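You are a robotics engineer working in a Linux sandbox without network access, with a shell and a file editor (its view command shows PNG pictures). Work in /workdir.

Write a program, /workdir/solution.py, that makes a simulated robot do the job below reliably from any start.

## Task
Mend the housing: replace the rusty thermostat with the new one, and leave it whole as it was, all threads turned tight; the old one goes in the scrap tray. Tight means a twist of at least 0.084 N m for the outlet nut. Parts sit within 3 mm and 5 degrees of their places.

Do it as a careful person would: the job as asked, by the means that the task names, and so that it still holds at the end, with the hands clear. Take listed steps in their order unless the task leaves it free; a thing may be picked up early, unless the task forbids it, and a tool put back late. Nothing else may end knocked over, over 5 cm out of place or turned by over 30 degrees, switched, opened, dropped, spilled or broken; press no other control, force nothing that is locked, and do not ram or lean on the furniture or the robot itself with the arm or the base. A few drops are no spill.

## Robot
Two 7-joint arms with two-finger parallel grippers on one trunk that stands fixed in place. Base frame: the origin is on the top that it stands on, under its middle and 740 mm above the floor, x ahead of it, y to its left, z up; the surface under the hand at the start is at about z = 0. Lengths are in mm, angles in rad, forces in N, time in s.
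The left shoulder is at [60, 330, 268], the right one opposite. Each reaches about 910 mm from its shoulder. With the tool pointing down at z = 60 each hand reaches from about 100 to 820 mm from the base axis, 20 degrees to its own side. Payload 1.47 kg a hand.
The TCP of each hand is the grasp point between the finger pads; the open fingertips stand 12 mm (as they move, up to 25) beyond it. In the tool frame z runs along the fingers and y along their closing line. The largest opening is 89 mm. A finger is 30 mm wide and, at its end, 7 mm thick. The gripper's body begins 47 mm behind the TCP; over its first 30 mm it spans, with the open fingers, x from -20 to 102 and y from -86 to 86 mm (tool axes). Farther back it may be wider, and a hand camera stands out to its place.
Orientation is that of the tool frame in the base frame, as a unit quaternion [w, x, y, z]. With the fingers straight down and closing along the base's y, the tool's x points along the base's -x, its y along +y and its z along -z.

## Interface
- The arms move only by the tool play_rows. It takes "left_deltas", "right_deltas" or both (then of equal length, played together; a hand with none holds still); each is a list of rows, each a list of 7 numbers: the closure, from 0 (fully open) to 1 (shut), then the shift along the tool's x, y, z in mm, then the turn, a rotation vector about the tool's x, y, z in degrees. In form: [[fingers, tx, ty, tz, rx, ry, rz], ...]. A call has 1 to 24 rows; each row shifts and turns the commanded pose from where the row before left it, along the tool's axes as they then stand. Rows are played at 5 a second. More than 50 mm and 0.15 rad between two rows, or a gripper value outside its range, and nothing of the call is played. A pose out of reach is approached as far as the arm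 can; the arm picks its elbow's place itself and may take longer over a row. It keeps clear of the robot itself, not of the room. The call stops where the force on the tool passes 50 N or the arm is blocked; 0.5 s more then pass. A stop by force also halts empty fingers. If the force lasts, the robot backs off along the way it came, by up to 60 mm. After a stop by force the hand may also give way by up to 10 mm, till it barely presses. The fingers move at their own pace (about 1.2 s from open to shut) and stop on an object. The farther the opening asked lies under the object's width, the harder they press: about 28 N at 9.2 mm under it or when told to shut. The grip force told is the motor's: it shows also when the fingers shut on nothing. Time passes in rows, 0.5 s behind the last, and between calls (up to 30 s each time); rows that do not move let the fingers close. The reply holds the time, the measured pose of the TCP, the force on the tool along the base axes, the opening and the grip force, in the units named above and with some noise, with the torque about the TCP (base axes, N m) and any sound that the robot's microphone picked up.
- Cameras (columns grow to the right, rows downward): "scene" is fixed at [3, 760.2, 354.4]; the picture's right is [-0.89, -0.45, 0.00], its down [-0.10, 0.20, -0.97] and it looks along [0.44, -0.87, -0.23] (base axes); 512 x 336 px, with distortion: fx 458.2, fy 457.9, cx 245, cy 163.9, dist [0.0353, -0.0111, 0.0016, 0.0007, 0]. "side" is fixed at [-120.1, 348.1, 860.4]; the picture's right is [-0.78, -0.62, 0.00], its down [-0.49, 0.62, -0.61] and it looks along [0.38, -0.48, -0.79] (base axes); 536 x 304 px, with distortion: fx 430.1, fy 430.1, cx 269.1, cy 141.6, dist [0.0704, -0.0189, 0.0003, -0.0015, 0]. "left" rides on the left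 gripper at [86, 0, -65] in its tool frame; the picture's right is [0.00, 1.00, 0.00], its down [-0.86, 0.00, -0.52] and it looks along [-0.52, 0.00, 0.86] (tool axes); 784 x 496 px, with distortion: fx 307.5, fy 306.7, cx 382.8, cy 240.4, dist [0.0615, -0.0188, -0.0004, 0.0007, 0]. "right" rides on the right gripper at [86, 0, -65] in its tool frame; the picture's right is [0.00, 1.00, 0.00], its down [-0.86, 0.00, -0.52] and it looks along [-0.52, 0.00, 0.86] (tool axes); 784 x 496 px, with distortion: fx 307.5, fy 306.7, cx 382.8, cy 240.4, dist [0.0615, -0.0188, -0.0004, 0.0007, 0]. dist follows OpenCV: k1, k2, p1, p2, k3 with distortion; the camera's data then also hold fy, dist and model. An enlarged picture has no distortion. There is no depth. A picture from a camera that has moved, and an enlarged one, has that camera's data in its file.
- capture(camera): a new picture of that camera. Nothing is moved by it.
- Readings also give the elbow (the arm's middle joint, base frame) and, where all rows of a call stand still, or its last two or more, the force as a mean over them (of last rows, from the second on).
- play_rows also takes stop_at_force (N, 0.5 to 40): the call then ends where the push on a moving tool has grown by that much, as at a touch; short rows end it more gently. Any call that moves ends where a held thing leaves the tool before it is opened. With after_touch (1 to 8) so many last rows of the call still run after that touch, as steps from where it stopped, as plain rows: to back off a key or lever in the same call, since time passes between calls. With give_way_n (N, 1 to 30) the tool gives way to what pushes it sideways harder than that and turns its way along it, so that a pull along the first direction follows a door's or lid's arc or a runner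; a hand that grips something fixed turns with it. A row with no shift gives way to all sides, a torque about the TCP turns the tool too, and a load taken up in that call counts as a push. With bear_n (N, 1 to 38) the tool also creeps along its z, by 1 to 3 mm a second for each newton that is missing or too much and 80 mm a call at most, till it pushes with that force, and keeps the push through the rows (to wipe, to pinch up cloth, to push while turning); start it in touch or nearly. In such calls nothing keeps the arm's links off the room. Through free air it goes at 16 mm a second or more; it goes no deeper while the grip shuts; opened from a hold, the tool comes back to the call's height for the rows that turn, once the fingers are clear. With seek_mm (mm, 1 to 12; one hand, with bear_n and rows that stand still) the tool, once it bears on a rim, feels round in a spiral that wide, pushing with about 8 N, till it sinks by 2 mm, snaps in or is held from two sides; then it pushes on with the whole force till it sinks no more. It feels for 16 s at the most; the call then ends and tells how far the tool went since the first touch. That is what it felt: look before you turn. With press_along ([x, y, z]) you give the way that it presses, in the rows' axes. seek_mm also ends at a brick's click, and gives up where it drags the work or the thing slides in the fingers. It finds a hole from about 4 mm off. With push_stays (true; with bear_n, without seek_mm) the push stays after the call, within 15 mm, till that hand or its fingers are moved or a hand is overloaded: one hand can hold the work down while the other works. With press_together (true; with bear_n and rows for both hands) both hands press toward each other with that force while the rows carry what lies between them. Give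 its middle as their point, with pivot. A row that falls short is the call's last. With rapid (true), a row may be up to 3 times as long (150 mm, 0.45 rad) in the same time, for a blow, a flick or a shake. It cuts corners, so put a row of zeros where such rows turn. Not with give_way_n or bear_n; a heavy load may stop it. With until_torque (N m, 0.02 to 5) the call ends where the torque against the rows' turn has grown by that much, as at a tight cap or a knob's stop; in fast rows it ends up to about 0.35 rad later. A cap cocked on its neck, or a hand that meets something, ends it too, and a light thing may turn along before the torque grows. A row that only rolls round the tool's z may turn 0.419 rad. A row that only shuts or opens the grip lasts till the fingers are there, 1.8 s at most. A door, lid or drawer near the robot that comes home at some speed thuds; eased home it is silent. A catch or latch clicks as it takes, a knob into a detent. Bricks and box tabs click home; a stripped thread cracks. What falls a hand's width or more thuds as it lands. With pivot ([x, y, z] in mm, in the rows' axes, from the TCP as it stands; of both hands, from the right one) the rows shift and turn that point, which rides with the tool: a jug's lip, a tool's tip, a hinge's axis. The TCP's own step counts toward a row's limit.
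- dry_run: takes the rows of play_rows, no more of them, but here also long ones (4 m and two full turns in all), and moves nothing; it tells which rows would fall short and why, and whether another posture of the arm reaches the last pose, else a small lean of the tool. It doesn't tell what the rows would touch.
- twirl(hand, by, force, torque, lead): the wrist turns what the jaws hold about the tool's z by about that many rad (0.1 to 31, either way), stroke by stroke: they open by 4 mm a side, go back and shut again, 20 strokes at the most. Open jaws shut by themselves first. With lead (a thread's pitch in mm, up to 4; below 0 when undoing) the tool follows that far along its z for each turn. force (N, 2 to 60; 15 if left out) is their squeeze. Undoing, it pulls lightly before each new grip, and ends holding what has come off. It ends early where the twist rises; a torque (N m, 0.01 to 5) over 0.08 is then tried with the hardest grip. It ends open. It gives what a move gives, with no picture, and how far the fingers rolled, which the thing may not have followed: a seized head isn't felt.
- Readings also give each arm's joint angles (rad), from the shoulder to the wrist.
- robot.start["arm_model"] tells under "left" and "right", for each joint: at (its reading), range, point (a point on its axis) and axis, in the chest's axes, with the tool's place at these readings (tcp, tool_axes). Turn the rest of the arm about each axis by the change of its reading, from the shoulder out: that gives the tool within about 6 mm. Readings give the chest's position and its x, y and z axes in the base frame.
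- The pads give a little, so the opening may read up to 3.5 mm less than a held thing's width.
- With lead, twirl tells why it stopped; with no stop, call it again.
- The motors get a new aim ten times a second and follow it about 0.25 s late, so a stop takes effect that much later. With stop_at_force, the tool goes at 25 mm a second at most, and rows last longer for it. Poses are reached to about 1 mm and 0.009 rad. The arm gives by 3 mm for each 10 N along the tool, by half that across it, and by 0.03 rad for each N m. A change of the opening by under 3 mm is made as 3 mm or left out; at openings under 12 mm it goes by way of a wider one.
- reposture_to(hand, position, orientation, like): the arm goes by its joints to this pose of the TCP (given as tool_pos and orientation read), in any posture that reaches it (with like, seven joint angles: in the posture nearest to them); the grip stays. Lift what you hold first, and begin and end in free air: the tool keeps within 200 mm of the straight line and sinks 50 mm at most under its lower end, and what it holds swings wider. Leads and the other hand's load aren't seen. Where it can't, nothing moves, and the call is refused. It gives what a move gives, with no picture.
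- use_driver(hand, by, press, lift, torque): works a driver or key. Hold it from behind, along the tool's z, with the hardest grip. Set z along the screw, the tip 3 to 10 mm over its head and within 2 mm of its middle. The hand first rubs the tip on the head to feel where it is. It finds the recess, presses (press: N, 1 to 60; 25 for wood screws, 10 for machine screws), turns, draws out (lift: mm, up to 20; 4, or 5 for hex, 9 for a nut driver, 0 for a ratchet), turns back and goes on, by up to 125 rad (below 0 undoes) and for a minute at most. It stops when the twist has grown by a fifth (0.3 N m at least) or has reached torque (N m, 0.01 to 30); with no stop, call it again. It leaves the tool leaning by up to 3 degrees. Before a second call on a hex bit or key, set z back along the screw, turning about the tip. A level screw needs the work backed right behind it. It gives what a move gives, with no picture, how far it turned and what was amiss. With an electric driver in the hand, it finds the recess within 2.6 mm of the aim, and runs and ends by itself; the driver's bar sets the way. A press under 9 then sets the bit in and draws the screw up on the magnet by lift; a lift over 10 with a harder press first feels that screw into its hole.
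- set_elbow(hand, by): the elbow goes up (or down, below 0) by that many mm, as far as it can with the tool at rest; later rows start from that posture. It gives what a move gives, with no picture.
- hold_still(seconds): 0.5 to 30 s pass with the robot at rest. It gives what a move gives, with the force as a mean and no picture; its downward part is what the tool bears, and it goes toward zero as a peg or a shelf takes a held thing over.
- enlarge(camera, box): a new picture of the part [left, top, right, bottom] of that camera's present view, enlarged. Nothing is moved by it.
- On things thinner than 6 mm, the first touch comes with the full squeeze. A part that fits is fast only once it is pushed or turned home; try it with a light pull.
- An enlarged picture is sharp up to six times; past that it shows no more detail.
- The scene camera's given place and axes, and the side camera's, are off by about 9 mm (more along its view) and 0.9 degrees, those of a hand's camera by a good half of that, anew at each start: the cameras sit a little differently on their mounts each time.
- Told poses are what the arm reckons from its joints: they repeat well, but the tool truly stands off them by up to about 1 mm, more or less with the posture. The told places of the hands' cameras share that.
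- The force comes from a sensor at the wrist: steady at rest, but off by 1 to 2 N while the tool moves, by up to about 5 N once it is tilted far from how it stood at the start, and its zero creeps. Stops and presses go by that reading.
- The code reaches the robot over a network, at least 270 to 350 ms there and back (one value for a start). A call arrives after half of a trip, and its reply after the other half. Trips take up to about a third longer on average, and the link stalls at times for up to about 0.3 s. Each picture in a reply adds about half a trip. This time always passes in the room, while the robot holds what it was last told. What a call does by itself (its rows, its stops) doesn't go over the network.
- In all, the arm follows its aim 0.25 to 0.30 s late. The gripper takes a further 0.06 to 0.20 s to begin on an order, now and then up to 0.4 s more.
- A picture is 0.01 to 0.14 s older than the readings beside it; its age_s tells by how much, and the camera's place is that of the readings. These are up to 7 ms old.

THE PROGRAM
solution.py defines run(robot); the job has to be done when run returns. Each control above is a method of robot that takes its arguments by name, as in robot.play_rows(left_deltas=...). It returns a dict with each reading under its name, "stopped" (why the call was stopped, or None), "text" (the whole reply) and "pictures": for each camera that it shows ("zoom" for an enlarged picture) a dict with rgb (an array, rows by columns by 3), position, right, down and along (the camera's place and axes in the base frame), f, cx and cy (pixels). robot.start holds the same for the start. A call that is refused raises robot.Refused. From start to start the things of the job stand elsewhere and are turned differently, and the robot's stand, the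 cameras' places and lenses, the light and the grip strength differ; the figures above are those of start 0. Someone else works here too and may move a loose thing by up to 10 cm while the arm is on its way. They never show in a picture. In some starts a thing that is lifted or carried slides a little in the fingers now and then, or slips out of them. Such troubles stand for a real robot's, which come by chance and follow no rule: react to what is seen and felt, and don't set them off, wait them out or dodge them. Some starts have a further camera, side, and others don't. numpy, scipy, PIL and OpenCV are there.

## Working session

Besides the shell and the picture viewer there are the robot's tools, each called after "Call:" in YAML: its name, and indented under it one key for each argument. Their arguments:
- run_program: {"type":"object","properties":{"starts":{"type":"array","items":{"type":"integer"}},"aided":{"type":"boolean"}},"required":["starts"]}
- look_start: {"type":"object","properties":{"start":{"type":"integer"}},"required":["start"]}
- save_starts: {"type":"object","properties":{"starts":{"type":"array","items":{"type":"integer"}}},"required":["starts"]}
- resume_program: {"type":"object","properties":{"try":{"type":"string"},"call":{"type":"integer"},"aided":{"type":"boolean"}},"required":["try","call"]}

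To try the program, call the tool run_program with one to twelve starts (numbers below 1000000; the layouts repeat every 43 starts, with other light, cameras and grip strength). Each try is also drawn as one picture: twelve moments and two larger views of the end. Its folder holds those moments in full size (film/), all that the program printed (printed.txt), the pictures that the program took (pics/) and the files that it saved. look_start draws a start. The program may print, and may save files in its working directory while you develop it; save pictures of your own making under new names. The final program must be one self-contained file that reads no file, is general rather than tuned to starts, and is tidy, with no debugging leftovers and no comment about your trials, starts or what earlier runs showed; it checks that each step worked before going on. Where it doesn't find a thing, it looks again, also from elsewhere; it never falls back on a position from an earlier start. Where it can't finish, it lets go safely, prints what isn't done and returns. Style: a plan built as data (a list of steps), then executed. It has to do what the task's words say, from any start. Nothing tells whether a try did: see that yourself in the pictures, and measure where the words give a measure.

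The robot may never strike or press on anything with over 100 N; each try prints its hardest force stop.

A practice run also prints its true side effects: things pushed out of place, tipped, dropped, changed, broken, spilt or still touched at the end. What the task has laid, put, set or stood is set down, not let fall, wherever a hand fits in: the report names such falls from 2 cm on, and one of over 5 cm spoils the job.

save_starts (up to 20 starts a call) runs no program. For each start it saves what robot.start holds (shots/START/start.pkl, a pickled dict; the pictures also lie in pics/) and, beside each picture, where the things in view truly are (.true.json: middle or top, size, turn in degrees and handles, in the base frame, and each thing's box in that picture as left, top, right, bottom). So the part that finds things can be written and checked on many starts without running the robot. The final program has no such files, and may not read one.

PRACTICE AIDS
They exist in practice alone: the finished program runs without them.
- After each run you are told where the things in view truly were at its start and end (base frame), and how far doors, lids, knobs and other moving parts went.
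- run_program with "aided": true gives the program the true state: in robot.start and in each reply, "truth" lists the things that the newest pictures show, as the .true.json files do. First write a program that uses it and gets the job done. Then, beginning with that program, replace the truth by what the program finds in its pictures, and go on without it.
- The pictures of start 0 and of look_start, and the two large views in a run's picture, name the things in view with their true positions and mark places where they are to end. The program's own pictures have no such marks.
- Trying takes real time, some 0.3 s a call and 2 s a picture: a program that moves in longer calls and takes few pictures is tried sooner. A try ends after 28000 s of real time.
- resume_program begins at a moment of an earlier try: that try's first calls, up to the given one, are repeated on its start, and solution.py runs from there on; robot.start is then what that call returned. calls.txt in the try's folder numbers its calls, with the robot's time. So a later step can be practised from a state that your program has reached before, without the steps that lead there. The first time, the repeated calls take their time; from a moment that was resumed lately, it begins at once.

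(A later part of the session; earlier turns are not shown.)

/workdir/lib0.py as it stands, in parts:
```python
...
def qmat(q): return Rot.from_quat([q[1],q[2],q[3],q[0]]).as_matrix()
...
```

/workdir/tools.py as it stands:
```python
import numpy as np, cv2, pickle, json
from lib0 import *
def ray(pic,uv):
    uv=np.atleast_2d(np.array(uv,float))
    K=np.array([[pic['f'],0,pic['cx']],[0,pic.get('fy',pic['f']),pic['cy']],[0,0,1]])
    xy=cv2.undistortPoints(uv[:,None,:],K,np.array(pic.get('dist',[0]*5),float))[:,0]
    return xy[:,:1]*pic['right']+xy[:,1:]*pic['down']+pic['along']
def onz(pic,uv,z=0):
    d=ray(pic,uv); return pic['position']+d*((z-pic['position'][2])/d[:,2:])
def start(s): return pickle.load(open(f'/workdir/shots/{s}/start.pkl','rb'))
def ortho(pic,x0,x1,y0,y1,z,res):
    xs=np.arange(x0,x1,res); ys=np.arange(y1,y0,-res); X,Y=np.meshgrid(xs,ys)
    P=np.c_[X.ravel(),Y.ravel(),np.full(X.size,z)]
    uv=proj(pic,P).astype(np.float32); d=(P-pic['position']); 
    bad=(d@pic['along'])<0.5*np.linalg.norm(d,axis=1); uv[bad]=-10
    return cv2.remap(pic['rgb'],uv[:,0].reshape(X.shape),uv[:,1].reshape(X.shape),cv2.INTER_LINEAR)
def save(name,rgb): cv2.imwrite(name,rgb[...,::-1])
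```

View /tmp/o.png

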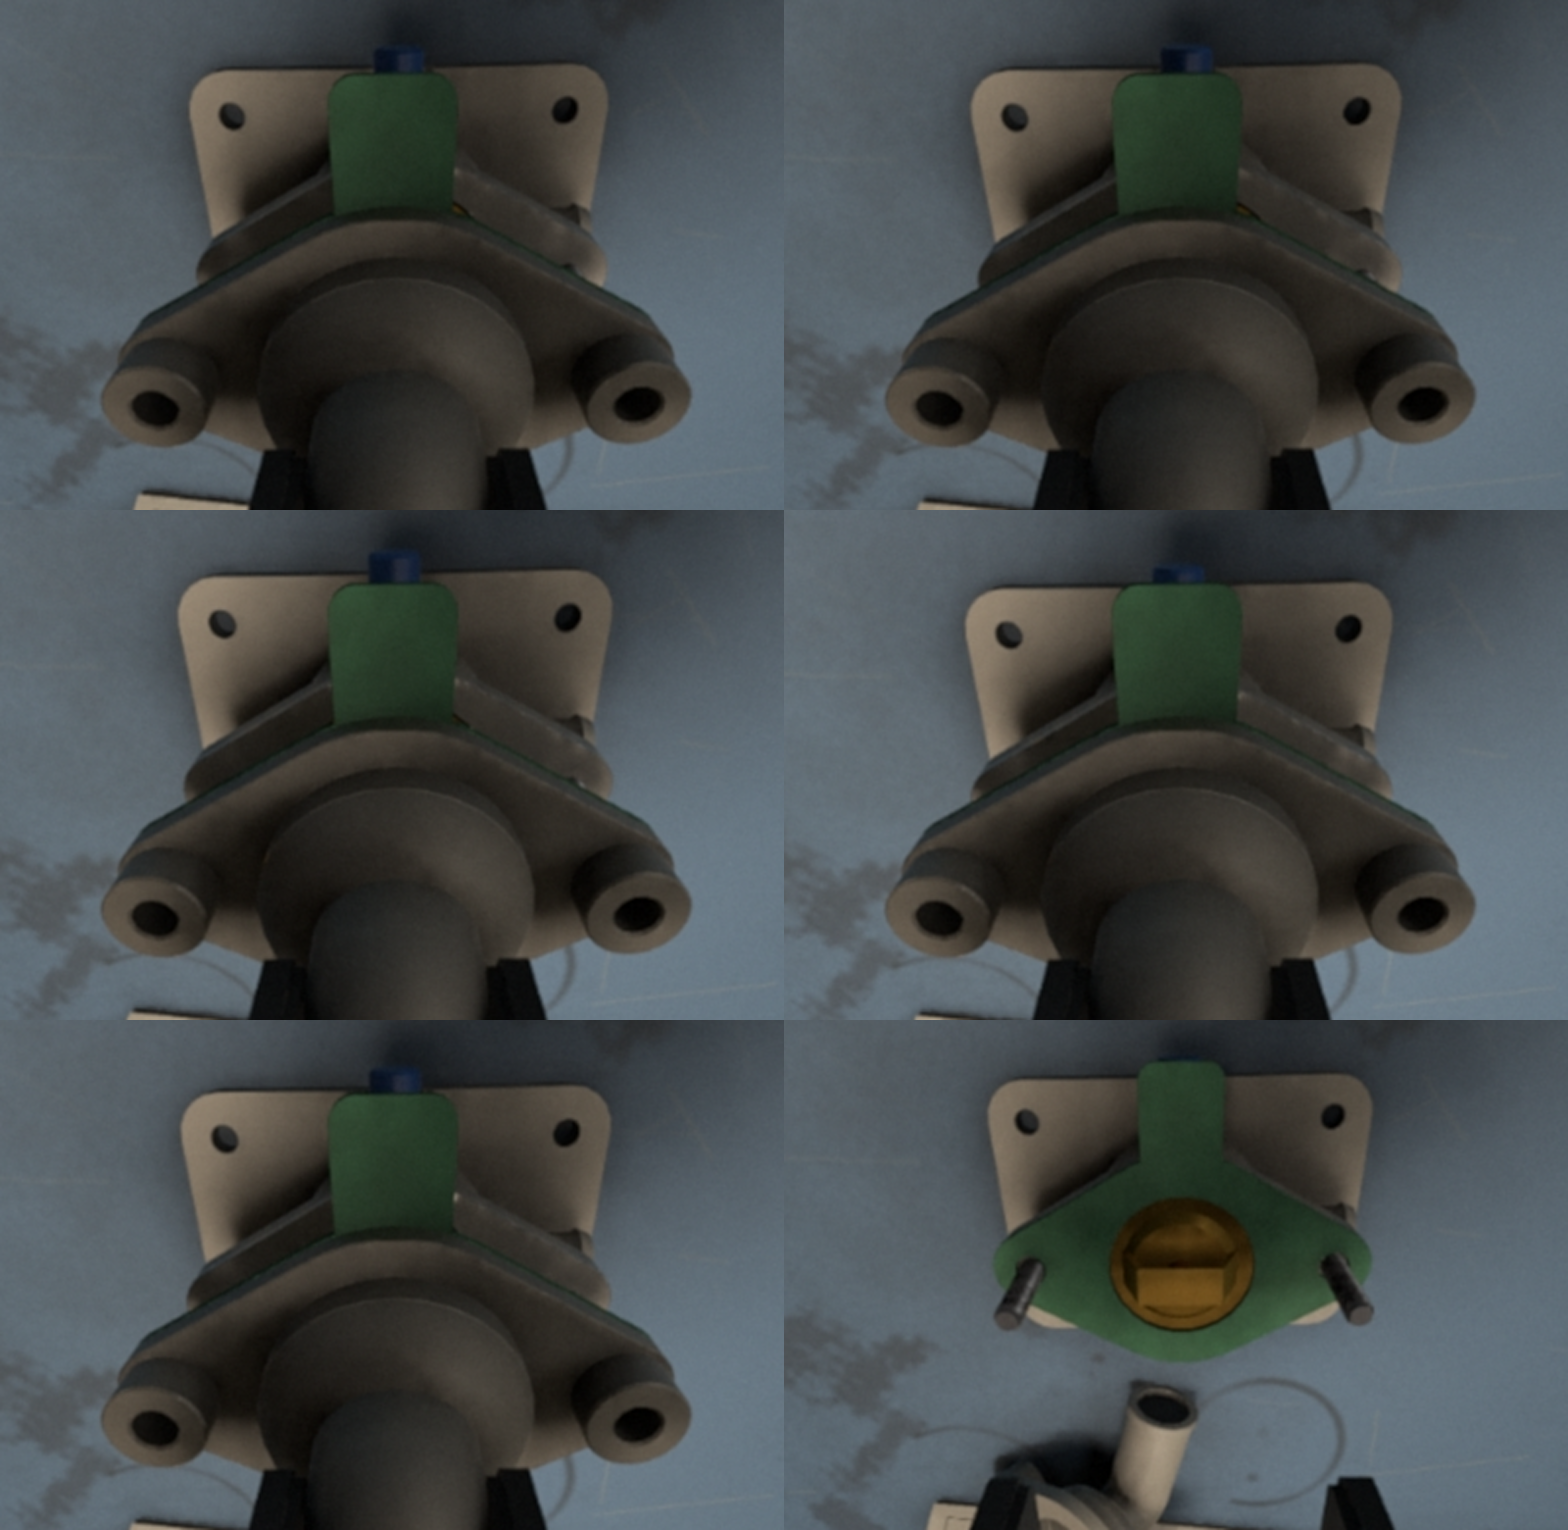

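```bash
cd /workdir; python3 -c "
from tools import *
ims=[]
for s in range(33):
    d=start(s)['pictures']
    for c in ('left','right'): 
        im=cv2.resize(d[c]['rgb'],(196,124),interpolation=cv2.INTER_AREA).copy(); cv2.putText(im,f'{s}{c[0]}',(2,120),0,0.4,(255,255,0),1); ims.append(im)
ims=ims[:64]
save('/tmp/o.png',np.vstack([np.hstack(ims[i:i+8]) for i in range(0,64,8)]))
for s in range(0,33,3):
    d=start(s); p=d['pictures']['left']; R=qmat(d['left_orientation']); 
    print(s,p['rgb'].shape,p['f'],p['cx'],p['cy'],p['dist'],np.round(R.T@(p['position']-d['left_tool_pos']),1),np.round(R.T@p['along'],3), d['pictures']['right']['f'])
"
```

```text
0 (496, 784, 3) 307.5 382.8 240.4 [ 0.0615 -0.0188 -0.0004  0.0007  0.    ] [ 85.8  -0.6 -63.7] [-0.518 -0.003  0.856] 307.5
3 (496, 784, 3) 307.5 382.8 240.4 [ 0.0615 -0.0188 -0.0004  0.0007  0.    ] [ 85.6   0.1 -63.4] [-0.518 -0.     0.855] 307.5
6 (496, 784, 3) 307.5 382.8 240.4 [ 0.0615 -0.0188 -0.0004  0.0007  0.    ] [ 86.7  -0.5 -63.7] [-0.518  0.     0.855] 307.5
9 (496, 784, 3) 307.5 382.8 240.4 [ 0.0615 -0.0188 -0.0004  0.0007  0.    ] [ 86.8  -0.7 -63.2] [-0.519  0.001  0.855] 307.5
12 (496, 784, 3) 307.5 382.8 240.4 [ 0.0615 -0.0188 -0.0004  0.0007  0.    ] [ 86.7   0.7 -63.4] [-0.519  0.001  0.855] 307.5
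15 (496, 784, 3) 307.5 382.8 240.4 [ 0.0615 -0.0188 -0.0004  0.0007  0.    ] [ 85.7  -0.4 -60.9] [-0.517 -0.001  0.856] 307.5
18 (496, 784, 3) 307.5 382.8 240.4 [ 0.0615 -0.0188 -0.0004  0.0007  0.    ] [ 86.9   0.9 -63.4] [-0.517 -0.001  0.856] 307.5
21 (496, 784, 3) 307.5 382.8 240.4 [ 0.0615 -0.0188 -0.0004  0.0007  0.    ] [ 86.8  -0.2 -64. ] [-0.516  0.     0.856] 307.5
24 (496, 784, 3) 307.5 382.8 240.4 [ 0.0615 -0.0188 -0.0004  0.0007  0.    ] [ 85.8   0.3 -63.8] [-0.517 -0.001  0.856] 307.5
27 (496, 784, 3) 307.5 382.8 240.4 [ 0.0615 -0.0188 -0.0004  0.0007  0.    ] [ 85.8   0.2 -63.5] [-0.516 -0.001  0.857] 307.5
30 (496, 784, 3) 307.5 382.8 240.4 [ 0.0615 -0.0188 -0.0004  0.0007  0.    ] [ 85.8   0.6 -63.3] [-0.517 -0.001  0.856] 307.5
```

View /tmp/o.png

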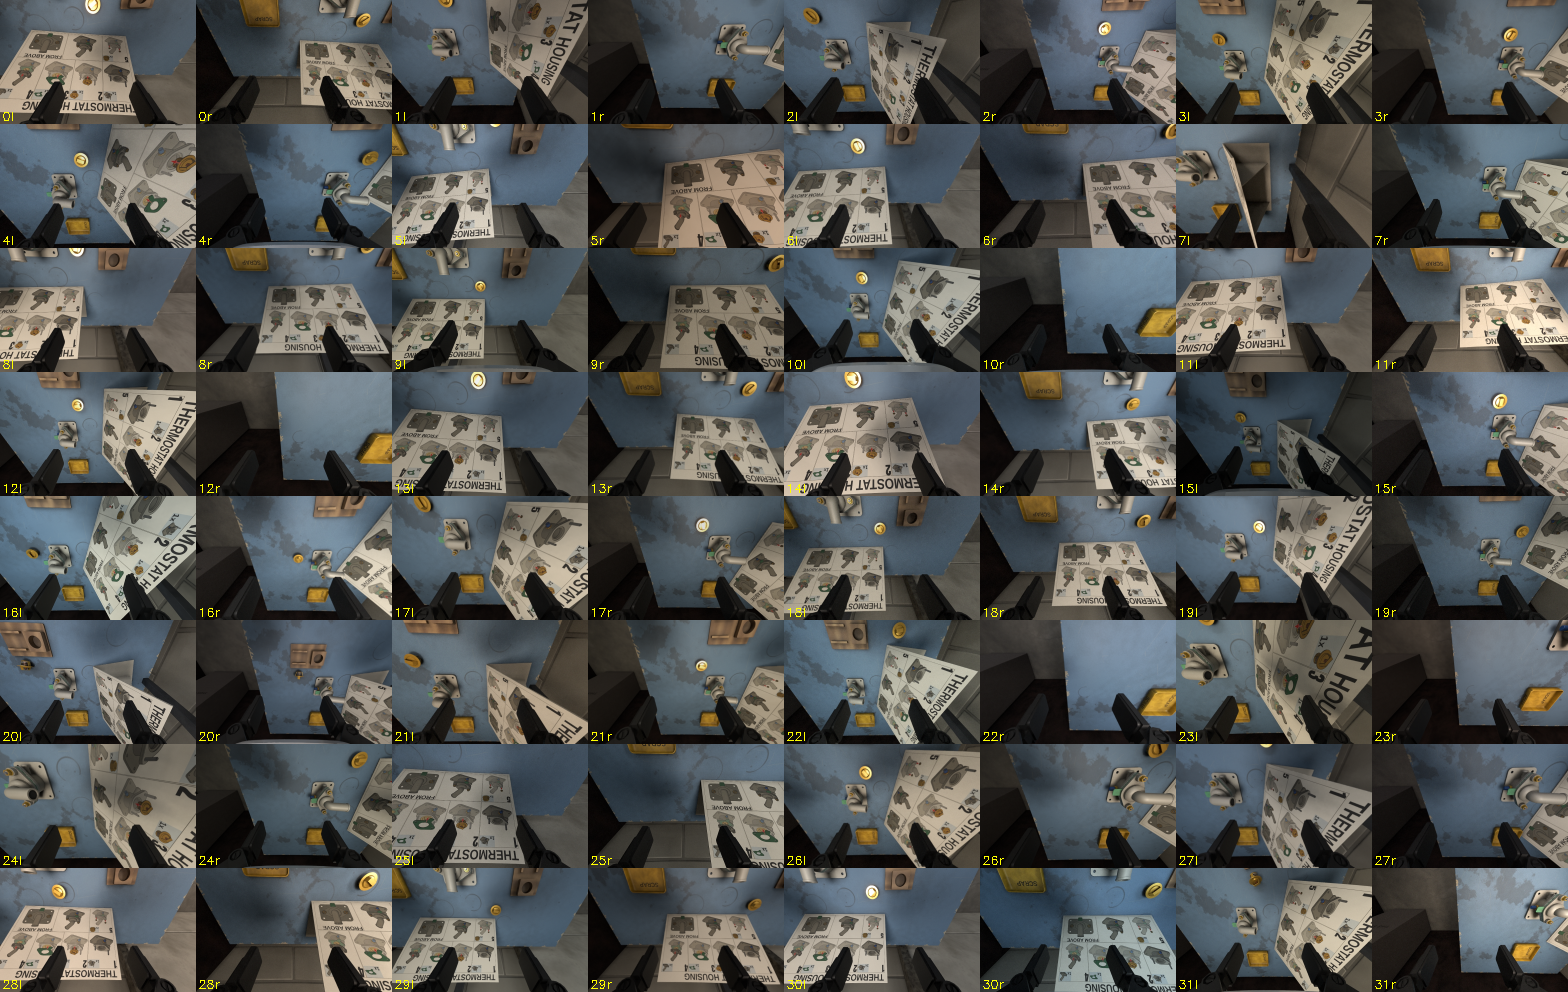

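```bash
cd /workdir; python3 -c "
from tools import *
import glob,os
for f in sorted(glob.glob('runs/01[01]_start3/*.pkl'),key=os.path.getmtime)[:26]+sorted(glob.glob('runs/010_start0/*.pkl')):
    d=pickle.load(open(f,'rb')); p=d['pic']; h=d['h']; st=d['st']; R=qmat(st[h+'_orientation'])
    print(f[5:],p['rgb'].shape[:2],p['f'],p['cx'],p['cy'],np.round(R.T@(p['position']-st[h+'_tool_pos']),1),np.round(R.T@p['along'],4),np.round(R.T@p['right'],4),p['age_s'])
"
```

```text
010_start3/nut0.pkl (496, 784) 307.5 382.8 240.4 [ 86.2   0.3 -64.9] [-5.178e-01  3.000e-04  8.555e-01] [-8.e-04  1.e+00 -9.e-04] 0.125
010_start3/nutz0.pkl (501, 784) 1918.1 390.9 90.9 [ 86.1   0.2 -64.6] [-5.176e-01 -1.000e-04  8.556e-01] [-1.e-03  1.e+00 -5.e-04] 0.13
010_start3/held.pkl (496, 784) 307.5 382.8 240.4 [ 86.3   0.2 -64.8] [-0.5182  0.0011  0.8552] [-4.0e-04  1.0e+00 -1.4e-03] 0.128
010_start3/nut1.pkl (496, 784) 307.5 382.8 240.4 [ 85.2   0.4 -65. ] [-0.5176  0.0014  0.8558] [-7.e-04  1.e+00 -2.e-03] 0.113
010_start3/nutz1.pkl (501, 784) 1918.1 396.9 93.9 [ 85.2   0.5 -65.1] [-0.5178  0.0017  0.8556] [-6.0e-04  1.0e+00 -2.4e-03] 0.108
010_start3/o0.pkl (496, 784) 307.5 382.8 240.4 [ 86.7  -0.3 -64.6] [-5.171e-01  8.000e-04  8.560e-01] [2.1e-03 1.0e+00 3.0e-04] 0.107
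010_start3/o1.pkl (496, 784) 307.5 382.8 240.4 [ 86.5   0.2 -64.5] [-0.5184 -0.0013  0.8551] [2.0e-04 1.0e+00 1.7e-03] 0.111
010_start3/o2.pkl (496, 784) 307.5 382.8 240.4 [ 86.6   0.1 -64.4] [-5.181e-01 -5.000e-04  8.553e-01] [5.e-04 1.e+00 1.e-03] 0.109
010_start3/o3.pkl (496, 784) 307.5 382.8 240.4 [ 86.7   0.4 -64. ] [-0.5179 -0.0015  0.8554] [-2.0e-04  1.0e+00  1.7e-03] 0.121
010_start3/o4.pkl (496, 784) 307.5 382.8 240.4 [ 86.4   0.1 -63.7] [-0.5183 -0.0013  0.8551] [1.0e-04 1.0e+00 1.5e-03] 0.117
010_start3/o5.pkl (496, 784) 307.5 382.8 240.4 [ 86.6   0.2 -64.6] [-0.5157  0.0012  0.8567] [-4.0e-04  1.0e+00 -1.5e-03] 0.14
010_start3/g0.pkl (496, 784) 307.5 382.8 240.4 [ 86.3   0.  -64.6] [-0.5181 -0.0014  0.8553] [-1.0e-04  1.0e+00  1.6e-03] 0.118
010_start3/g1.pkl (501, 784) 697.8 395.2 269.1 [ 86.4   0.  -64.6] [-0.5181 -0.0014  0.8553] [-3.0e-04  1.0e+00  1.5e-03] 0.123
010_start3/g2.pkl (496, 784) 307.5 382.8 240.4 [ 85.9  -0.1 -64.5] [-5.166e-01 -3.000e-04  8.563e-01] [-1.2e-03  1.0e+00 -4.0e-04] 0.112
010_start3/g3.pkl (501, 784) 552.4 390.5 430.5 [ 86.1  -0.1 -64.3] [-5.17e-01 -5.00e-04  8.56e-01] [-1.4e-03  1.0e+00 -2.0e-04] 0.14
011_start3/r0.pkl (496, 784) 307.5 382.8 240.4 [ 86.   -0.  -64.2] [-0.5178  0.0013  0.8555] [ 4.0e-04  1.0e+00 -1.3e-03] 0.113
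011_start3/r1.pkl (496, 784) 307.5 382.8 240.4 [ 86.1   0.1 -64.6] [-5.157e-01 -7.000e-04  8.569e-01] [0.e+00 1.e+00 8.e-04] 0.113
011_start3/r2.pkl (496, 784) 307.5 382.8 240.4 [ 86.   -0.  -64.6] [-5.156e-01 -4.000e-04  8.569e-01] [-1.3e-03  1.0e+00 -3.0e-04] 0.117
011_start3/r3.pkl (496, 784) 307.5 382.8 240.4 [ 85.7   0.1 -64.6] [-0.5155  0.001   0.8569] [ 6.e-04  1.e+00 -9.e-04] 0.138
011_start3/r4.pkl (496, 784) 307.5 382.8 240.4 [ 86.   -0.3 -64.4] [-5.177e-01  2.000e-04  8.556e-01] [-3.e-04  1.e+00 -4.e-04] 0.139
011_start3/r5.pkl (496, 784) 307.5 382.8 240.4 [ 88.3  -0.1 -66.1] [-0.5147  0.0038  0.8573] [ 0.0014  1.     -0.0036] 0.114
011_start3/e0.pkl (496, 784) 307.5 382.8 240.4 [ 86.3   0.  -64.9] [-0.5169  0.001   0.856 ] [-5.0e-04  1.0e+00 -1.4e-03] 0.113
011_start3/e1.pkl (501, 784) 817.5 390.5 360.3 [ 86.6   0.1 -65. ] [-5.167e-01  7.000e-04  8.561e-01] [-9.0e-04  1.0e+00 -1.3e-03] 0.131
011_start3/t0.pkl (496, 784) 307.5 382.8 240.4 [ 86.7   0.3 -64.3] [-0.5151 -0.      0.8571] [0.0019 1.     0.001 ] 0.128
011_start3/t1.pkl (501, 784) 1009.2 393.1 196.4 [ 86.7  -0.1 -64.7] [-5.148e-01 -4.000e-04  8.572e-01] [0.0023 1.0001 0.0019] 0.126
011_start3/t2.pkl (496, 784) 307.5 382.8 240.4 [ 86.2  -0.  -64.5] [-0.5165 -0.0014  0.8563] [2.0e-04 1.0e+00 1.9e-03] 0.136
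010_start0/g0.pkl (496, 784) 307.5 382.8 240.4 [ 86.1  -0.6 -63.7] [-0.5203 -0.0046  0.8539] [-6.e-04  1.e+00  5.e-03] 0.039
010_start0/g1.pkl (501, 784) 694.5 391.9 270.1 [ 86.   -0.8 -63.9] [-0.5207 -0.0051  0.8536] [-6.0e-04  1.0e+00  5.5e-03] 0.037
010_start0/g2.pkl (496, 784) 307.5 382.8 240.4 [ 87.3   0.3 -63.9] [-0.518   0.0012  0.8554] [-0.0014  1.     -0.0022] 0.033
010_start0/g3.pkl (501, 784) 552.4 393.7 426.8 [ 86.4   1.  -64. ] [-0.5183  0.0012  0.8552] [-0.0018  1.     -0.0025] 0.021
010_start0/held.pkl (496, 784) 307.5 382.8 240.4 [ 85.9   0.7 -64.2] [-0.5182  0.0032  0.8553] [-4.e-04  1.e+00 -4.e-03] 0.049
010_start0/nut0.pkl (496, 784) 307.5 382.8 240.4 [ 86.5   0.9 -64.1] [-0.5169  0.002   0.8561] [-6.0e-04  1.0e+00 -2.7e-03] 0.026
010_start0/nut1.pkl (496, 784) 307.5 382.8 240.4 [ 86.    0.5 -63.7] [-0.5179 -0.0009  0.8554] [-1.1e-03  1.0e+00  3.0e-04] 0.05
010_start0/nutz0.pkl (501, 784) 1918.1 403.5 84.6 [ 86.5   1.  -64.1] [-0.5164  0.0021  0.8563] [-6.0e-04  1.0e+00 -2.7e-03] 0.047
010_start0/nutz1.pkl (501, 784) 1918.1 403.5 87.9 [ 86.    0.5 -63.6] [-0.5178 -0.0013  0.8554] [-1.1e-03  1.0e+00  8.0e-04] 0.048
010_start0/o0.pkl (496, 784) 307.5 382.8 240.4 [ 85.8  -0.7 -63.4] [-5.184e-01  4.000e-04  8.551e-01] [2.e-03 1.e+00 8.e-04] 0.025
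010_start0/o1.pkl (496, 784) 307.5 382.8 240.4 [ 85.7  -0.4 -64. ] [-0.5183 -0.0026  0.8552] [-9.0e-04  1.0e+00  2.4e-03] 0.024
010_start0/o2.pkl (496, 784) 307.5 382.8 240.4 [ 85.8  -0.4 -63.9] [-0.5185 -0.0022  0.855 ] [-4.0e-04  1.0e+00  2.4e-03] 0.03
010_start0/o3.pkl (496, 784) 307.5 382.8 240.4 [ 86.2  -0.1 -63.4] [-0.5184 -0.0015  0.8551] [-0.0011  1.      0.001 ] 0.042
010_start0/o4.pkl (496, 784) 307.5 382.8 240.4 [ 85.7   0.2 -63.9] [-0.5184 -0.0028  0.8551] [-0.0012  1.      0.0026] 0.035
010_start0/o5.pkl (496, 784) 307.5 382.8 240.4 [ 85.7  -0.8 -63.9] [-0.5189 -0.0028  0.8549] [-5.0e-04  1.0e+00  2.9e-03] 0.043
```

```bash
cd /workdir; ls; ls runs; cat lib0.py; cat lib1.py; cat tools.py; cat mont.py
```

```text
__pycache__
lib0.py
lib1.py
mont.py
pics
runs
shots
solution.py
start0
summ.py
tools.py
003_start0
004_start0
005_start0
006_start0
007_start0
008_start1
008_start2
008_start3
008_start4
009_start0
009_start3
010_start0
010_start3
011_start3
import numpy as np, cv2, pickle, math
from scipy.spatial.transform import Rotation as Rot
def qmat(q): return Rot.from_quat([q[1],q[2],q[3],q[0]]).as_matrix()
def matq(R):
    q=Rot.from_matrix(R).as_quat(); return [float(q[3]),float(q[0]),float(q[1]),float(q[2])]
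def rz(d): return Rot.from_euler('z',d,degrees=True).as_matrix()
def ry(d): return Rot.from_euler('y',d,degrees=True).as_matrix()
def rx(d): return Rot.from_euler('x',d,degrees=True).as_matrix()
DOWN=np.diag([-1.,1.,-1.])
def down(yaw=0,pitch=0): return rz(yaw)@DOWN@ry(pitch)
class Bot:
    def __init__(s,robot):
        s.r=robot; s.st=dict(robot.start); s.cl={'left':0.,'right':0.}; s.n=0; s.cams={}
    def up(s,rep):
        s.st.update(rep); s.last=rep; return rep
    def pose(s,h): return np.array(s.st[h+'_tool_pos'],float),qmat(s.st[h+'_orientation'])
    def rows(s,h,p,R,step=40,ang=0.13):
        p0,R0=s.pose(h); p=np.array(p,float)
        rv=Rot.from_matrix(R0.T@R).as_rotvec()
        n=max(1,int(math.ceil(max(np.linalg.norm(p-p0)/step,np.linalg.norm(rv)/ang))))
        out=[]
        for i in range(n):
            Ri=R0@Rot.from_rotvec(rv*i/n).as_matrix()
            out.append([s.cl[h],*(Ri.T@(p-p0)/n),*np.degrees(rv/n)])
        return [[float(v) for v in r] for r in out]
    def play(s,h,rows,**k):
        for i in range(0,len(rows),24):
            rep=s.up(s.r.play_rows(**{h+'_deltas':rows[i:i+24]},**k))
            if rep['stopped']:
                print('STOP',rep['stopped'])
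                if 'blocked' in rep['stopped'] or not k: raise RuntimeError(rep['text'])
                break
        return rep
    def move(s,h,p,R=None,step=40,**k):
        if R is None: R=s.pose(h)[1]
        rep=s.play(h,s.rows(h,p,R,step),**k)
        p1,R1=s.pose(h)
        print('move',h,np.round(p,1),'err',np.round(p1-p,1),round(float(np.degrees(Rot.from_matrix(R1.T@R).magnitude())),2),'F',s.st[h+'_wrist_force'],'q',s.st[h+'_joint angles'],'t',s.st['time'])
        return rep
    def grip(s,h,c):
        s.cl[h]=float(c); rep=s.play(h,[[float(c),0,0,0,0,0,0]])
        print('grip',h,c,s.st[h+'_gripper_width'],s.st[h+'_grip_force']); return rep
    def shot(s,cam,name,box=None):
        rep=s.up(s.r.capture(camera=cam) if box is None else s.r.enlarge(camera=cam,box=[int(v) for v in box]))
        pic=rep['pictures'][cam if box is None else 'zoom']
        pickle.dump({'pic':pic,'st':{k:v for k,v in rep.items() if k!='pictures'}},open(name+'.pkl','wb'))
        return pic
def proj(pic,P):
    P=np.atleast_2d(np.array(P,float))-pic['position']
    x=P@pic['right']/(P@pic['along']); y=P@pic['down']/(P@pic['along'])
    if 'dist' in pic:
        k1,k2,p1,p2,k3=pic['dist']; r=x*x+y*y; g=1+k1*r+k2*r*r+k3*r**3
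        x,y=x*g+2*p1*x*y+p2*(r+2*x*x), y*g+p1*(r+2*y*y)+2*p2*x*y
    return np.c_[pic['f']*x+pic['cx'],pic.get('fy',pic['f'])*y+pic['cy']]
def campic(b,h):
    if h not in b.cams: b.cams[h]=b.up(b.r.capture(camera=h))
    p,R=b.pose(h); s=b.cams[h]['pictures'][h]
    p0=np.array(b.cams[h][h+'_tool_pos']); R0=qmat(b.cams[h][h+'_orientation']); M=R@R0.T
    d=dict(s); d['position']=p+M@(s['position']-p0)
    for k in ('right','down','along'): d[k]=M@s[k]
    return d
def zoom(b,h,P,half,name):
    pic=campic(b,h) if h in('left','right') else b.r.start['pictures'][h]
    u,v=proj(pic,P)[0]; w=half*pic['f']/((np.array(P)-pic['position'])@pic['along'])
    H,W=pic['rgb'].shape[:2]
    return b.shot(h,name,[max(0,u-w),max(0,v-w*H/W),min(W,u+w),min(H,v+w*H/W)])
def brief(rep,h):
    keep=[l for l in rep['text'].split('\n') if not l.startswith(('left_','right_','chest'))]
    print('  ',h,rep[h+'_tool_pos'],'yaw',round(yawof(qmat(rep[h+'_orientation'])),1),'F',rep[h+'_wrist_force'],'T',rep[h+'_wrist_torque'],'w',rep[h+'_gripper_width'],rep[h+'_grip_force'],'|',' | '.join(keep))
def yawof(R): return float(np.degrees(np.arctan2(-R[0,1],R[1,1])))
def truth(b,*names):
    for t in b.last.get('truth',[]):
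        if 'centre' in t and any(n in t['name'] for n in names): print('   TRUE',t['name'],t['centre'],t['yaw'],t['tilt'],t['size'])
def cl(w): return 1-w/88.8

def turn(b,h,dyaw,p=None):
    n=int(abs(dyaw)//120)+1; p0,R0=b.pose(h); p=p0 if p is None else np.array(p,float)
    y0=yawof(R0)
    for i in range(n): b.move(h,p0+(p-p0)*(i+1)/n,down(y0+dyaw*(i+1)/n))
from lib0 import *
class Arm:
    def __init__(s,robot,h,shared=None):
        s.r=robot; s.h=h; s.st=robot.start; s.last=robot.start; s.sg=1 if h=='left' else -1
        s.sh=np.array([60,330.*s.sg]); s.p,s.R=s.meas(); s.cl=0. if s.st[h+'_grip_force']<5 else 1.
        if s.cl==0: s.cl=max(0.,cl(s.st[h+'_gripper_width']))
        q7=np.degrees(s.st[h+'_joint angles'][6])*s.sg
        y=yawof(s.R); s.yaw=y+360*round((s.mid(s.p)+q7-y)/360); s.pitch=0.; s.cam=None
    def mid(s,p): return np.degrees(np.arctan2(p[1]-s.sh[1],p[0]-s.sh[0]))+180*s.sg
    def near(s,p,yaw,period=360,rel=0):
        return yaw+period*round((s.mid(p)+rel-yaw)/period)
    def meas(s): return np.array(s.st[s.h+'_tool_pos'],float),qmat(s.st[s.h+'_orientation'])
    def up(s,rep): s.last=rep; s.st={**s.st,**rep}; return rep
    def plan(s,p,yaw=None,pitch=None,step=45,ang=8.4):
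        p=np.array(p,float); yaw=s.yaw if yaw is None else yaw; pitch=s.pitch if pitch is None else pitch
        d=np.linalg.norm(p-s.p)
        if pitch==0 and s.pitch==0 and np.linalg.norm((p-s.p)[:2])<0.2 and d<3: ang=23.9 if ang==8.4 else ang
        n=max(1,int(math.ceil(max(d/step,np.hypot(yaw-s.yaw,pitch-s.pitch)/ang)-1e-6)))
        p0,y0,t0=s.p,s.yaw,s.pitch; rows=[]
        for i in range(1,n+1):
            pi=p0+(p-p0)*i/n; Ri=down(y0+(yaw-y0)*i/n,t0+(pitch-t0)*i/n)
            t=np.round(s.R.T@(pi-s.p),1); w=np.round(Rot.from_matrix(s.R.T@Ri).as_rotvec(degrees=True),1)
            if ang>9: w=np.array([0,0,np.clip(w[2],-24,24)])
            rows.append([float(v) for v in [s.cl,*t,*w]])
            s.p,s.R=s.p+s.R@t,s.R@Rot.from_rotvec(w,degrees=True).as_matrix()
        s.yaw,s.pitch=yaw,pitch
        return rows
    def play(s,rows,tag='',**k):
        for i in range(0,len(rows),24):
            rep=s.up(s.r.play_rows(**{s.h+'_deltas':rows[i:i+24]},**k))
            if rep['stopped']:
                if 'blocked' in rep['stopped'] or not k: raise RuntimeError(rep['text'])
                break
        s.log(tag); return rep
    def log(s,tag):
        p,R=s.meas(); h=s.h; st=s.st
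        ex=[l[:90] for l in s.last['text'].split('\n') if not l.startswith(('left','right','chest','time'))]
        print(f"{st['time']:6.1f} {tag:8s}",np.round(s.p,1),round(s.yaw,1),'err',np.round(p-s.p,1),np.round(Rot.from_matrix(R@s.R.T).as_rotvec(degrees=True),1),'F',st[h+'_wrist_force'],'Tz',st[h+'_wrist_torque'][2],'w',st[h+'_gripper_width'],st[h+'_grip_force'],'q7',st[h+'_joint angles'][6],'el',[int(v) for v in st[h+'_elbow']],*ex)
    def go(s,*way,tag='go'):
        rows=[]
        for w in way: rows+=s.plan(*w)
        return s.play(rows,tag)
    def grip(s,w):
        s.cl=float(np.clip(cl(w),0,1)); return s.play([[s.cl,0,0,0,0,0,0]],'grip')
    def probe(s,dz,force,step=2):
        rows=s.plan(s.p+[0,0,dz],step=step)
        rep=s.up(s.r.play_rows(**{s.h+'_deltas':rows},stop_at_force=force))
        if rep['stopped']: s.p=np.array([*s.p[:2],s.meas()[0][2]])
        s.log('probe'); return bool(rep['stopped'])
    def view(s):
        if s.cam is None: s.up(s.r.capture(camera=s.h)); s.cam=s.st
        h=s.h; p,R=s.meas(); c=s.cam['pictures'][h]
        p0=np.array(s.cam[h+'_tool_pos']); M=R@qmat(s.cam[h+'_orientation']).T
        d=dict(c); d['position']=p+M@(c['position']-p0)
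        for k in ('right','down','along'): d[k]=M@c[k]
        return d
    def shot(s,name,P=None,half=None):
        if P is None: rep=s.up(s.r.capture(camera=s.h)); pic=rep['pictures'][s.h]; s.cam=s.st
        else:
            pic=s.view(); u,v=proj(pic,P)[0]; w=half*pic['f']/((np.array(P)-pic['position'])@pic['along']); H,W=496,784
            rep=s.up(s.r.enlarge(camera=s.h,box=[int(x) for x in [max(0,u-w),max(0,v-w*H/W),min(W,u+w),min(H,v+w*H/W)]])); pic=rep['pictures']['zoom']
        pickle.dump({'pic':pic,'h':s.h,'st':{**s.st,'pictures':None}},open(name+'.pkl','wb')); return pic
    def true(s,name):
        return [t for t in s.last.get('truth',[]) if 'centre' in t and name in t['name']]
    def tell(s,*names):
        for n in names:
            for t in s.true(n): print('      TRUE',t['name'],t['centre'],t['yaw'],t['tilt'])
import numpy as np, cv2, pickle, json
from lib0 import *
def ray(pic,uv):
    uv=np.atleast_2d(np.array(uv,float))
    K=np.array([[pic['f'],0,pic['cx']],[0,pic.get('fy',pic['f']),pic['cy']],[0,0,1]])
    xy=cv2.undistortPoints(uv[:,None,:],K,np.array(pic.get('dist',[0]*5),float))[:,0]
    return xy[:,:1]*pic['right']+xy[:,1:]*pic['down']+pic['along']
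def onz(pic,uv,z=0):
    d=ray(pic,uv); return pic['position']+d*((z-pic['position'][2])/d[:,2:])
def start(s): return pickle.load(open(f'/workdir/shots/{s}/start.pkl','rb'))
def ortho(pic,x0,x1,y0,y1,z,res):
    xs=np.arange(x0,x1,res); ys=np.arange(y1,y0,-res); X,Y=np.meshgrid(xs,ys)
    P=np.c_[X.ravel(),Y.ravel(),np.full(X.size,z)]
    uv=proj(pic,P).astype(np.float32); d=(P-pic['position']); 
    bad=(d@pic['along'])<0.5*np.linalg.norm(d,axis=1); uv[bad]=-10
    return cv2.remap(pic['rgb'],uv[:,0].reshape(X.shape),uv[:,1].reshape(X.shape),cv2.INTER_LINEAR)
def save(name,rgb): cv2.imwrite(name,rgb[...,::-1])
import sys
from tools import *
d=sys.argv[1]; names=sys.argv[3:]; nc=int(sys.argv[2])
def L(n):
    crop=None
    if ':' in n: n,c=n.split(':'); crop=[int(v) for v in c.split(',')]
    im=pickle.load(open(f'{d}/{n}.pkl','rb'))['pic']['rgb']
    if crop: im=im[crop[1]:crop[3],crop[0]:crop[2]]
    W=1568//max(nc,2); H=W*496//784
    im=cv2.resize(im,(W,H),interpolation=cv2.INTER_CUBIC).copy(); cv2.putText(im,n,(5,18),0,0.6,(255,255,0),1); return im
ims=[L(n) for n in names]
while len(ims)%nc: ims.append(ims[0]*0)
save('/tmp/o.png',np.vstack([np.hstack(ims[i:i+nc]) for i in range(0,len(ims),nc)]))
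```

```bash
cd /workdir; cat runs/010_start3/solution.py | tail -120; echo ------; cat runs/011_start3/solution.py | tail -120; ls shots/3 shots/3/pics; cat shots/3/pics/*right.true.json
```

```text
import sys; sys.path.insert(0,'/workdir')
from lib1 import *
def undo(a,c,yaw0):
    y=a.near(c,yaw0,60,-120); a.cl=cl(22)
    a.go(([*c[:2],190],),) ; a.go((a.p,y),([*c[:2],125],y))
    a.probe(-13.5,6,step=4)
    z0=a.p[2]
    a.grip(0)
    for i in range(14):
        rows=a.plan(a.p+[0,0,1.25*240/360],y+240,ang=24)
        if i>=9:
            a.play(rows,'turn')
            z=a.p[2]
            if not a.probe(6,3,step=1.5): break
            a.go(([*a.p[:2],z],)); rows=[]
        else: rows+=[[1.,0,0,0,0,0,0]]
        a.cl=cl(21); rows+=[[a.cl,0,0,0,0,0,0]]
        rows+=a.plan(a.p,y,ang=24); a.cl=1.; rows+=[[1.,0,0,0,0,0,0]]
        a.play(rows,'stroke'); 
    a.go((a.p+[0,0,60],)); a.shot('held'); a.tell('nut','housing')
def run(robot):
    T=[t for t in robot.start['truth'] if 'centre' in t]
    H=[t for t in T if 'housing' in t['name']][0]; hy=H['yaw']; M=rz(hy)
    O=np.array([*H['centre'][:2],0])+M@[0,4,0]
    W=lambda u,v,z: O+M@[u,v,z]
    h='left' if hy<-45 else 'right'
    a=Arm(robot,h); o=Arm(robot,'right' if h=='left' else 'left')
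    if h=='left': o.go(([o.p[0],o.p[1],400],),([520,-330,420],))
    else: o.go(([o.p[0],o.p[1],420],),([380,300,450],))
    a.go(([a.p[0],a.p[1],300],))
    tab=a.near(O,hy+90); pipe=a.near(O,hy-90)
    a.go((W(0,-50,260),a.near(O,hy+90,360)))
    for k,u in enumerate((-49,49)):
        undo(a,W(u,0,0),hy+90)
        spot=W(60+50*k,-130,0) if h=='right' else W(130,-30+60*k,0)
        a.go(([*spot[:2],a.p[2]],),([*spot[:2],32],))
        a.probe(-10,3,1); a.grip(24); a.go(([*spot[:2],60],)); a.shot(f'nut{k}'); a.shot(f'nutz{k}',spot+[0,0,5],30)
        a.go(([*spot[:2],200],))
    a.cl=cl(50); a.go((W(0,8,200),tab)); a.shot('o0'); a.go((W(0,8,140),)); a.probe(-14,5,3); a.shot('o1'); a.grip(0); a.shot('o2')
    a.probe(45,15,3); a.shot('o3'); a.tell('outlet','housing','rusty')
    spot=W(0,-200,0) if h=='right' else W(-20,-130,0)+[200,330,0]
    spot=W(-80,-200,0) if h=='right' else W(200,130,0)
    a.go((a.p+[0,0,30],),([*spot[:2],200],),([*spot[:2],68],)); a.shot('o4'); a.tell('water')
    a.probe(-12,3,1); a.grip(50); a.go(([*spot[:2],130],)); a.shot('o5'); a.tell('water')
    a.go(([*spot[:2],220],),(W(0,0,220),),(W(0,0,150),)); a.shot('g0'); a.shot('g1',W(0,0,62),100)
    a.go((a.p,pipe),(W(0,-56,140),)); a.shot('g2');a.shot('g3',W(0,0,62),100); a.tell('gasket','housing','rusty')
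------
import sys; sys.path.insert(0,'/workdir')
from lib1 import *
def run(robot):
    O=np.array([550.,30,0]); W=lambda u,v,z: O+[u,v,z]
    a=Arm(robot,'right')
    a.go((W(0,-10,160),))
    th=42; R=down(-180,th); corner=R@[-15,0,25]
    a.cl=cl(30); g=W(-1,0,66.5)-corner
    a.go((g+[0,0,60],-180,th)); a.shot('r0'); a.go((g+[0,0,14],)); a.probe(-14,4,2); a.shot('r1'); a.grip(0); a.shot('r2')
    a.probe(35,12,3); a.tell('rusty','housing'); a.shot('r3')
    t=np.array([833,23,4+31.5])-down(-155,th)@[-15,0,25]
    a.go((a.p+[0,0,40],),([700,-20,a.p[2]+40],-165),(t+[0,0,55],-155)); a.shot('r4'); a.tell('rusty')
    a.go((t+[0,0,6],)); a.probe(-10,3,1); a.tell('rusty'); a.grip(30); a.go((t+[0,0,45],)); a.shot('r5'); a.tell('rusty','tray')
    a.go((W(0,0,200),-180,0),(W(-20,0,150),)); a.shot('e0'); a.shot('e1',W(0,0,62),80)
    a.go((W(0,0,170),),([419,-10,170],-201),([419,-10,90],)); a.shot('t0');  a.shot('t1',[419,-10,27],60)
    a.go(([419,-10,68],)); a.probe(-11.5,4,2); a.grip(0); a.shot('t2')
    a.go(([419,-10,170],),(W(0,0,170),-180),(W(0,0,125),)); a.shot('t3'); a.tell('new','housing')
    for d in [(0,0),(0.7,0),(1.3,0),(0,1.3),(0,-2),(-3,0),(0,0)]:
        a.go((W(*d,98),)); a.probe(-10,4,1); a.shot('i'); a.tell('new','housing')
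        a.go((a.p+[0,0,6],))
    a.probe(-10,4,1); a.grip(30); a.go((W(0,0,150),)); a.shot('t4'); a.shot('t5',W(0,0,62),80); a.tell('new','housing')
    a.cl=cl(50); a.go((W(0,0,200),),([470,-170,200],-270),([470,-170,80],)); a.probe(-16,5,3); a.grip(0)
    a.go(([470,-170,200],),(W(0,8,200),),(W(0,8,168),)); a.shot('p0'); a.tell('water','gasket')
    for d in [(1.5,0),(0,1.5),(0,-2.2),(0,0)]:
        a.go((W(d[0],8+d[1],166),)); a.probe(-20,4,2); a.shot('i'); a.tell('water','housing')
        a.go((W(d[0],8+d[1],168),))
    a.probe(-46,5,2); a.grip(50); a.go((W(0,8,190),)); a.shot('p1'); a.tell('water','gasket','housing')
shots/3:
pics
start.pkl

shots/3/pics:
000_left.json
000_left.png
000_left.true.json
000_right.json
000_right.png
000_right.true.json
000_scene.json
000_scene.png
000_scene.true.json
000_side.json
000_side.png
000_side.true.json
{"time_s": 0.0, "things": [{"name": "new thermostat", "centre": [419.0, -10.0, 21.0], "size": [54.0, 54.0, 42.0], "yaw": 159.0, "tilt": 0, "foot_top_z": [0.0, 42.0], "box": [527, 112, 583, 166]}, {"name": "outlet gasket", "centre": [550.0, 18.0, 64.0], "size": [122.0, 96.0, 3.0], "yaw": 0.0, "tilt": 0, "foot_top_z": [62.0, 65.0], "box": [519, 216, 596, 300]}, {"name": "water outlet", "centre": [550.0, 46.0, 102.0], "size": [122.0, 103.0, 73.0], "yaw": 0.0, "tilt": 0, "foot_top_z": [65.0, 138.0], "box": [541, 217, 688, 315]}, {"name": "outlet nut", "centre": [501.0, 30.0, 90.0], "size": [13.0, 15.0, 10.0], "yaw": 0.0, "tilt": 0, "foot_top_z": [85.0, 95.0], "box": [591, 229, 614, 247]}, {"name": "outlet nut", "centre": [599.0, 30.0, 90.0], "size": [13.0, 15.0, 10.0], "yaw": 0.0, "tilt": 0, "foot_top_z": [85.0, 95.0], "box": [563, 302, 582, 318]}, {"name": "scrap tray", "top": [870.0, 60.0, 4.0], "size": [136.0, 136.0], "yaw": 0.0},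 {"name": "thermostat leaflet", "centre": [489.0, 309.0, 133.0], "size": [420.0, 193.0, 265.0], "yaw": -10.0, "tilt": 0, "foot_top_z": [0.0, 265.0], "box": [629, 92, 796, 418]}, {"name": "thermostat housing", "centre": [550.0, 26.0, 49.0], "size": [140.0, 108.0, 98.0], "yaw": 0.0, "tilt": 0, "foot_top_z": [0.0, 99.0], "box": [502, 186, 612, 317]}, {"name": "spares board", "centre": [260.0, 40.0, 17.0], "size": [120.0, 170.0, 34.0], "yaw": 0.0, "tilt": 0, "foot_top_z": [0.0, 34.0], "box": [537, -22, 773, 27]}]}
```

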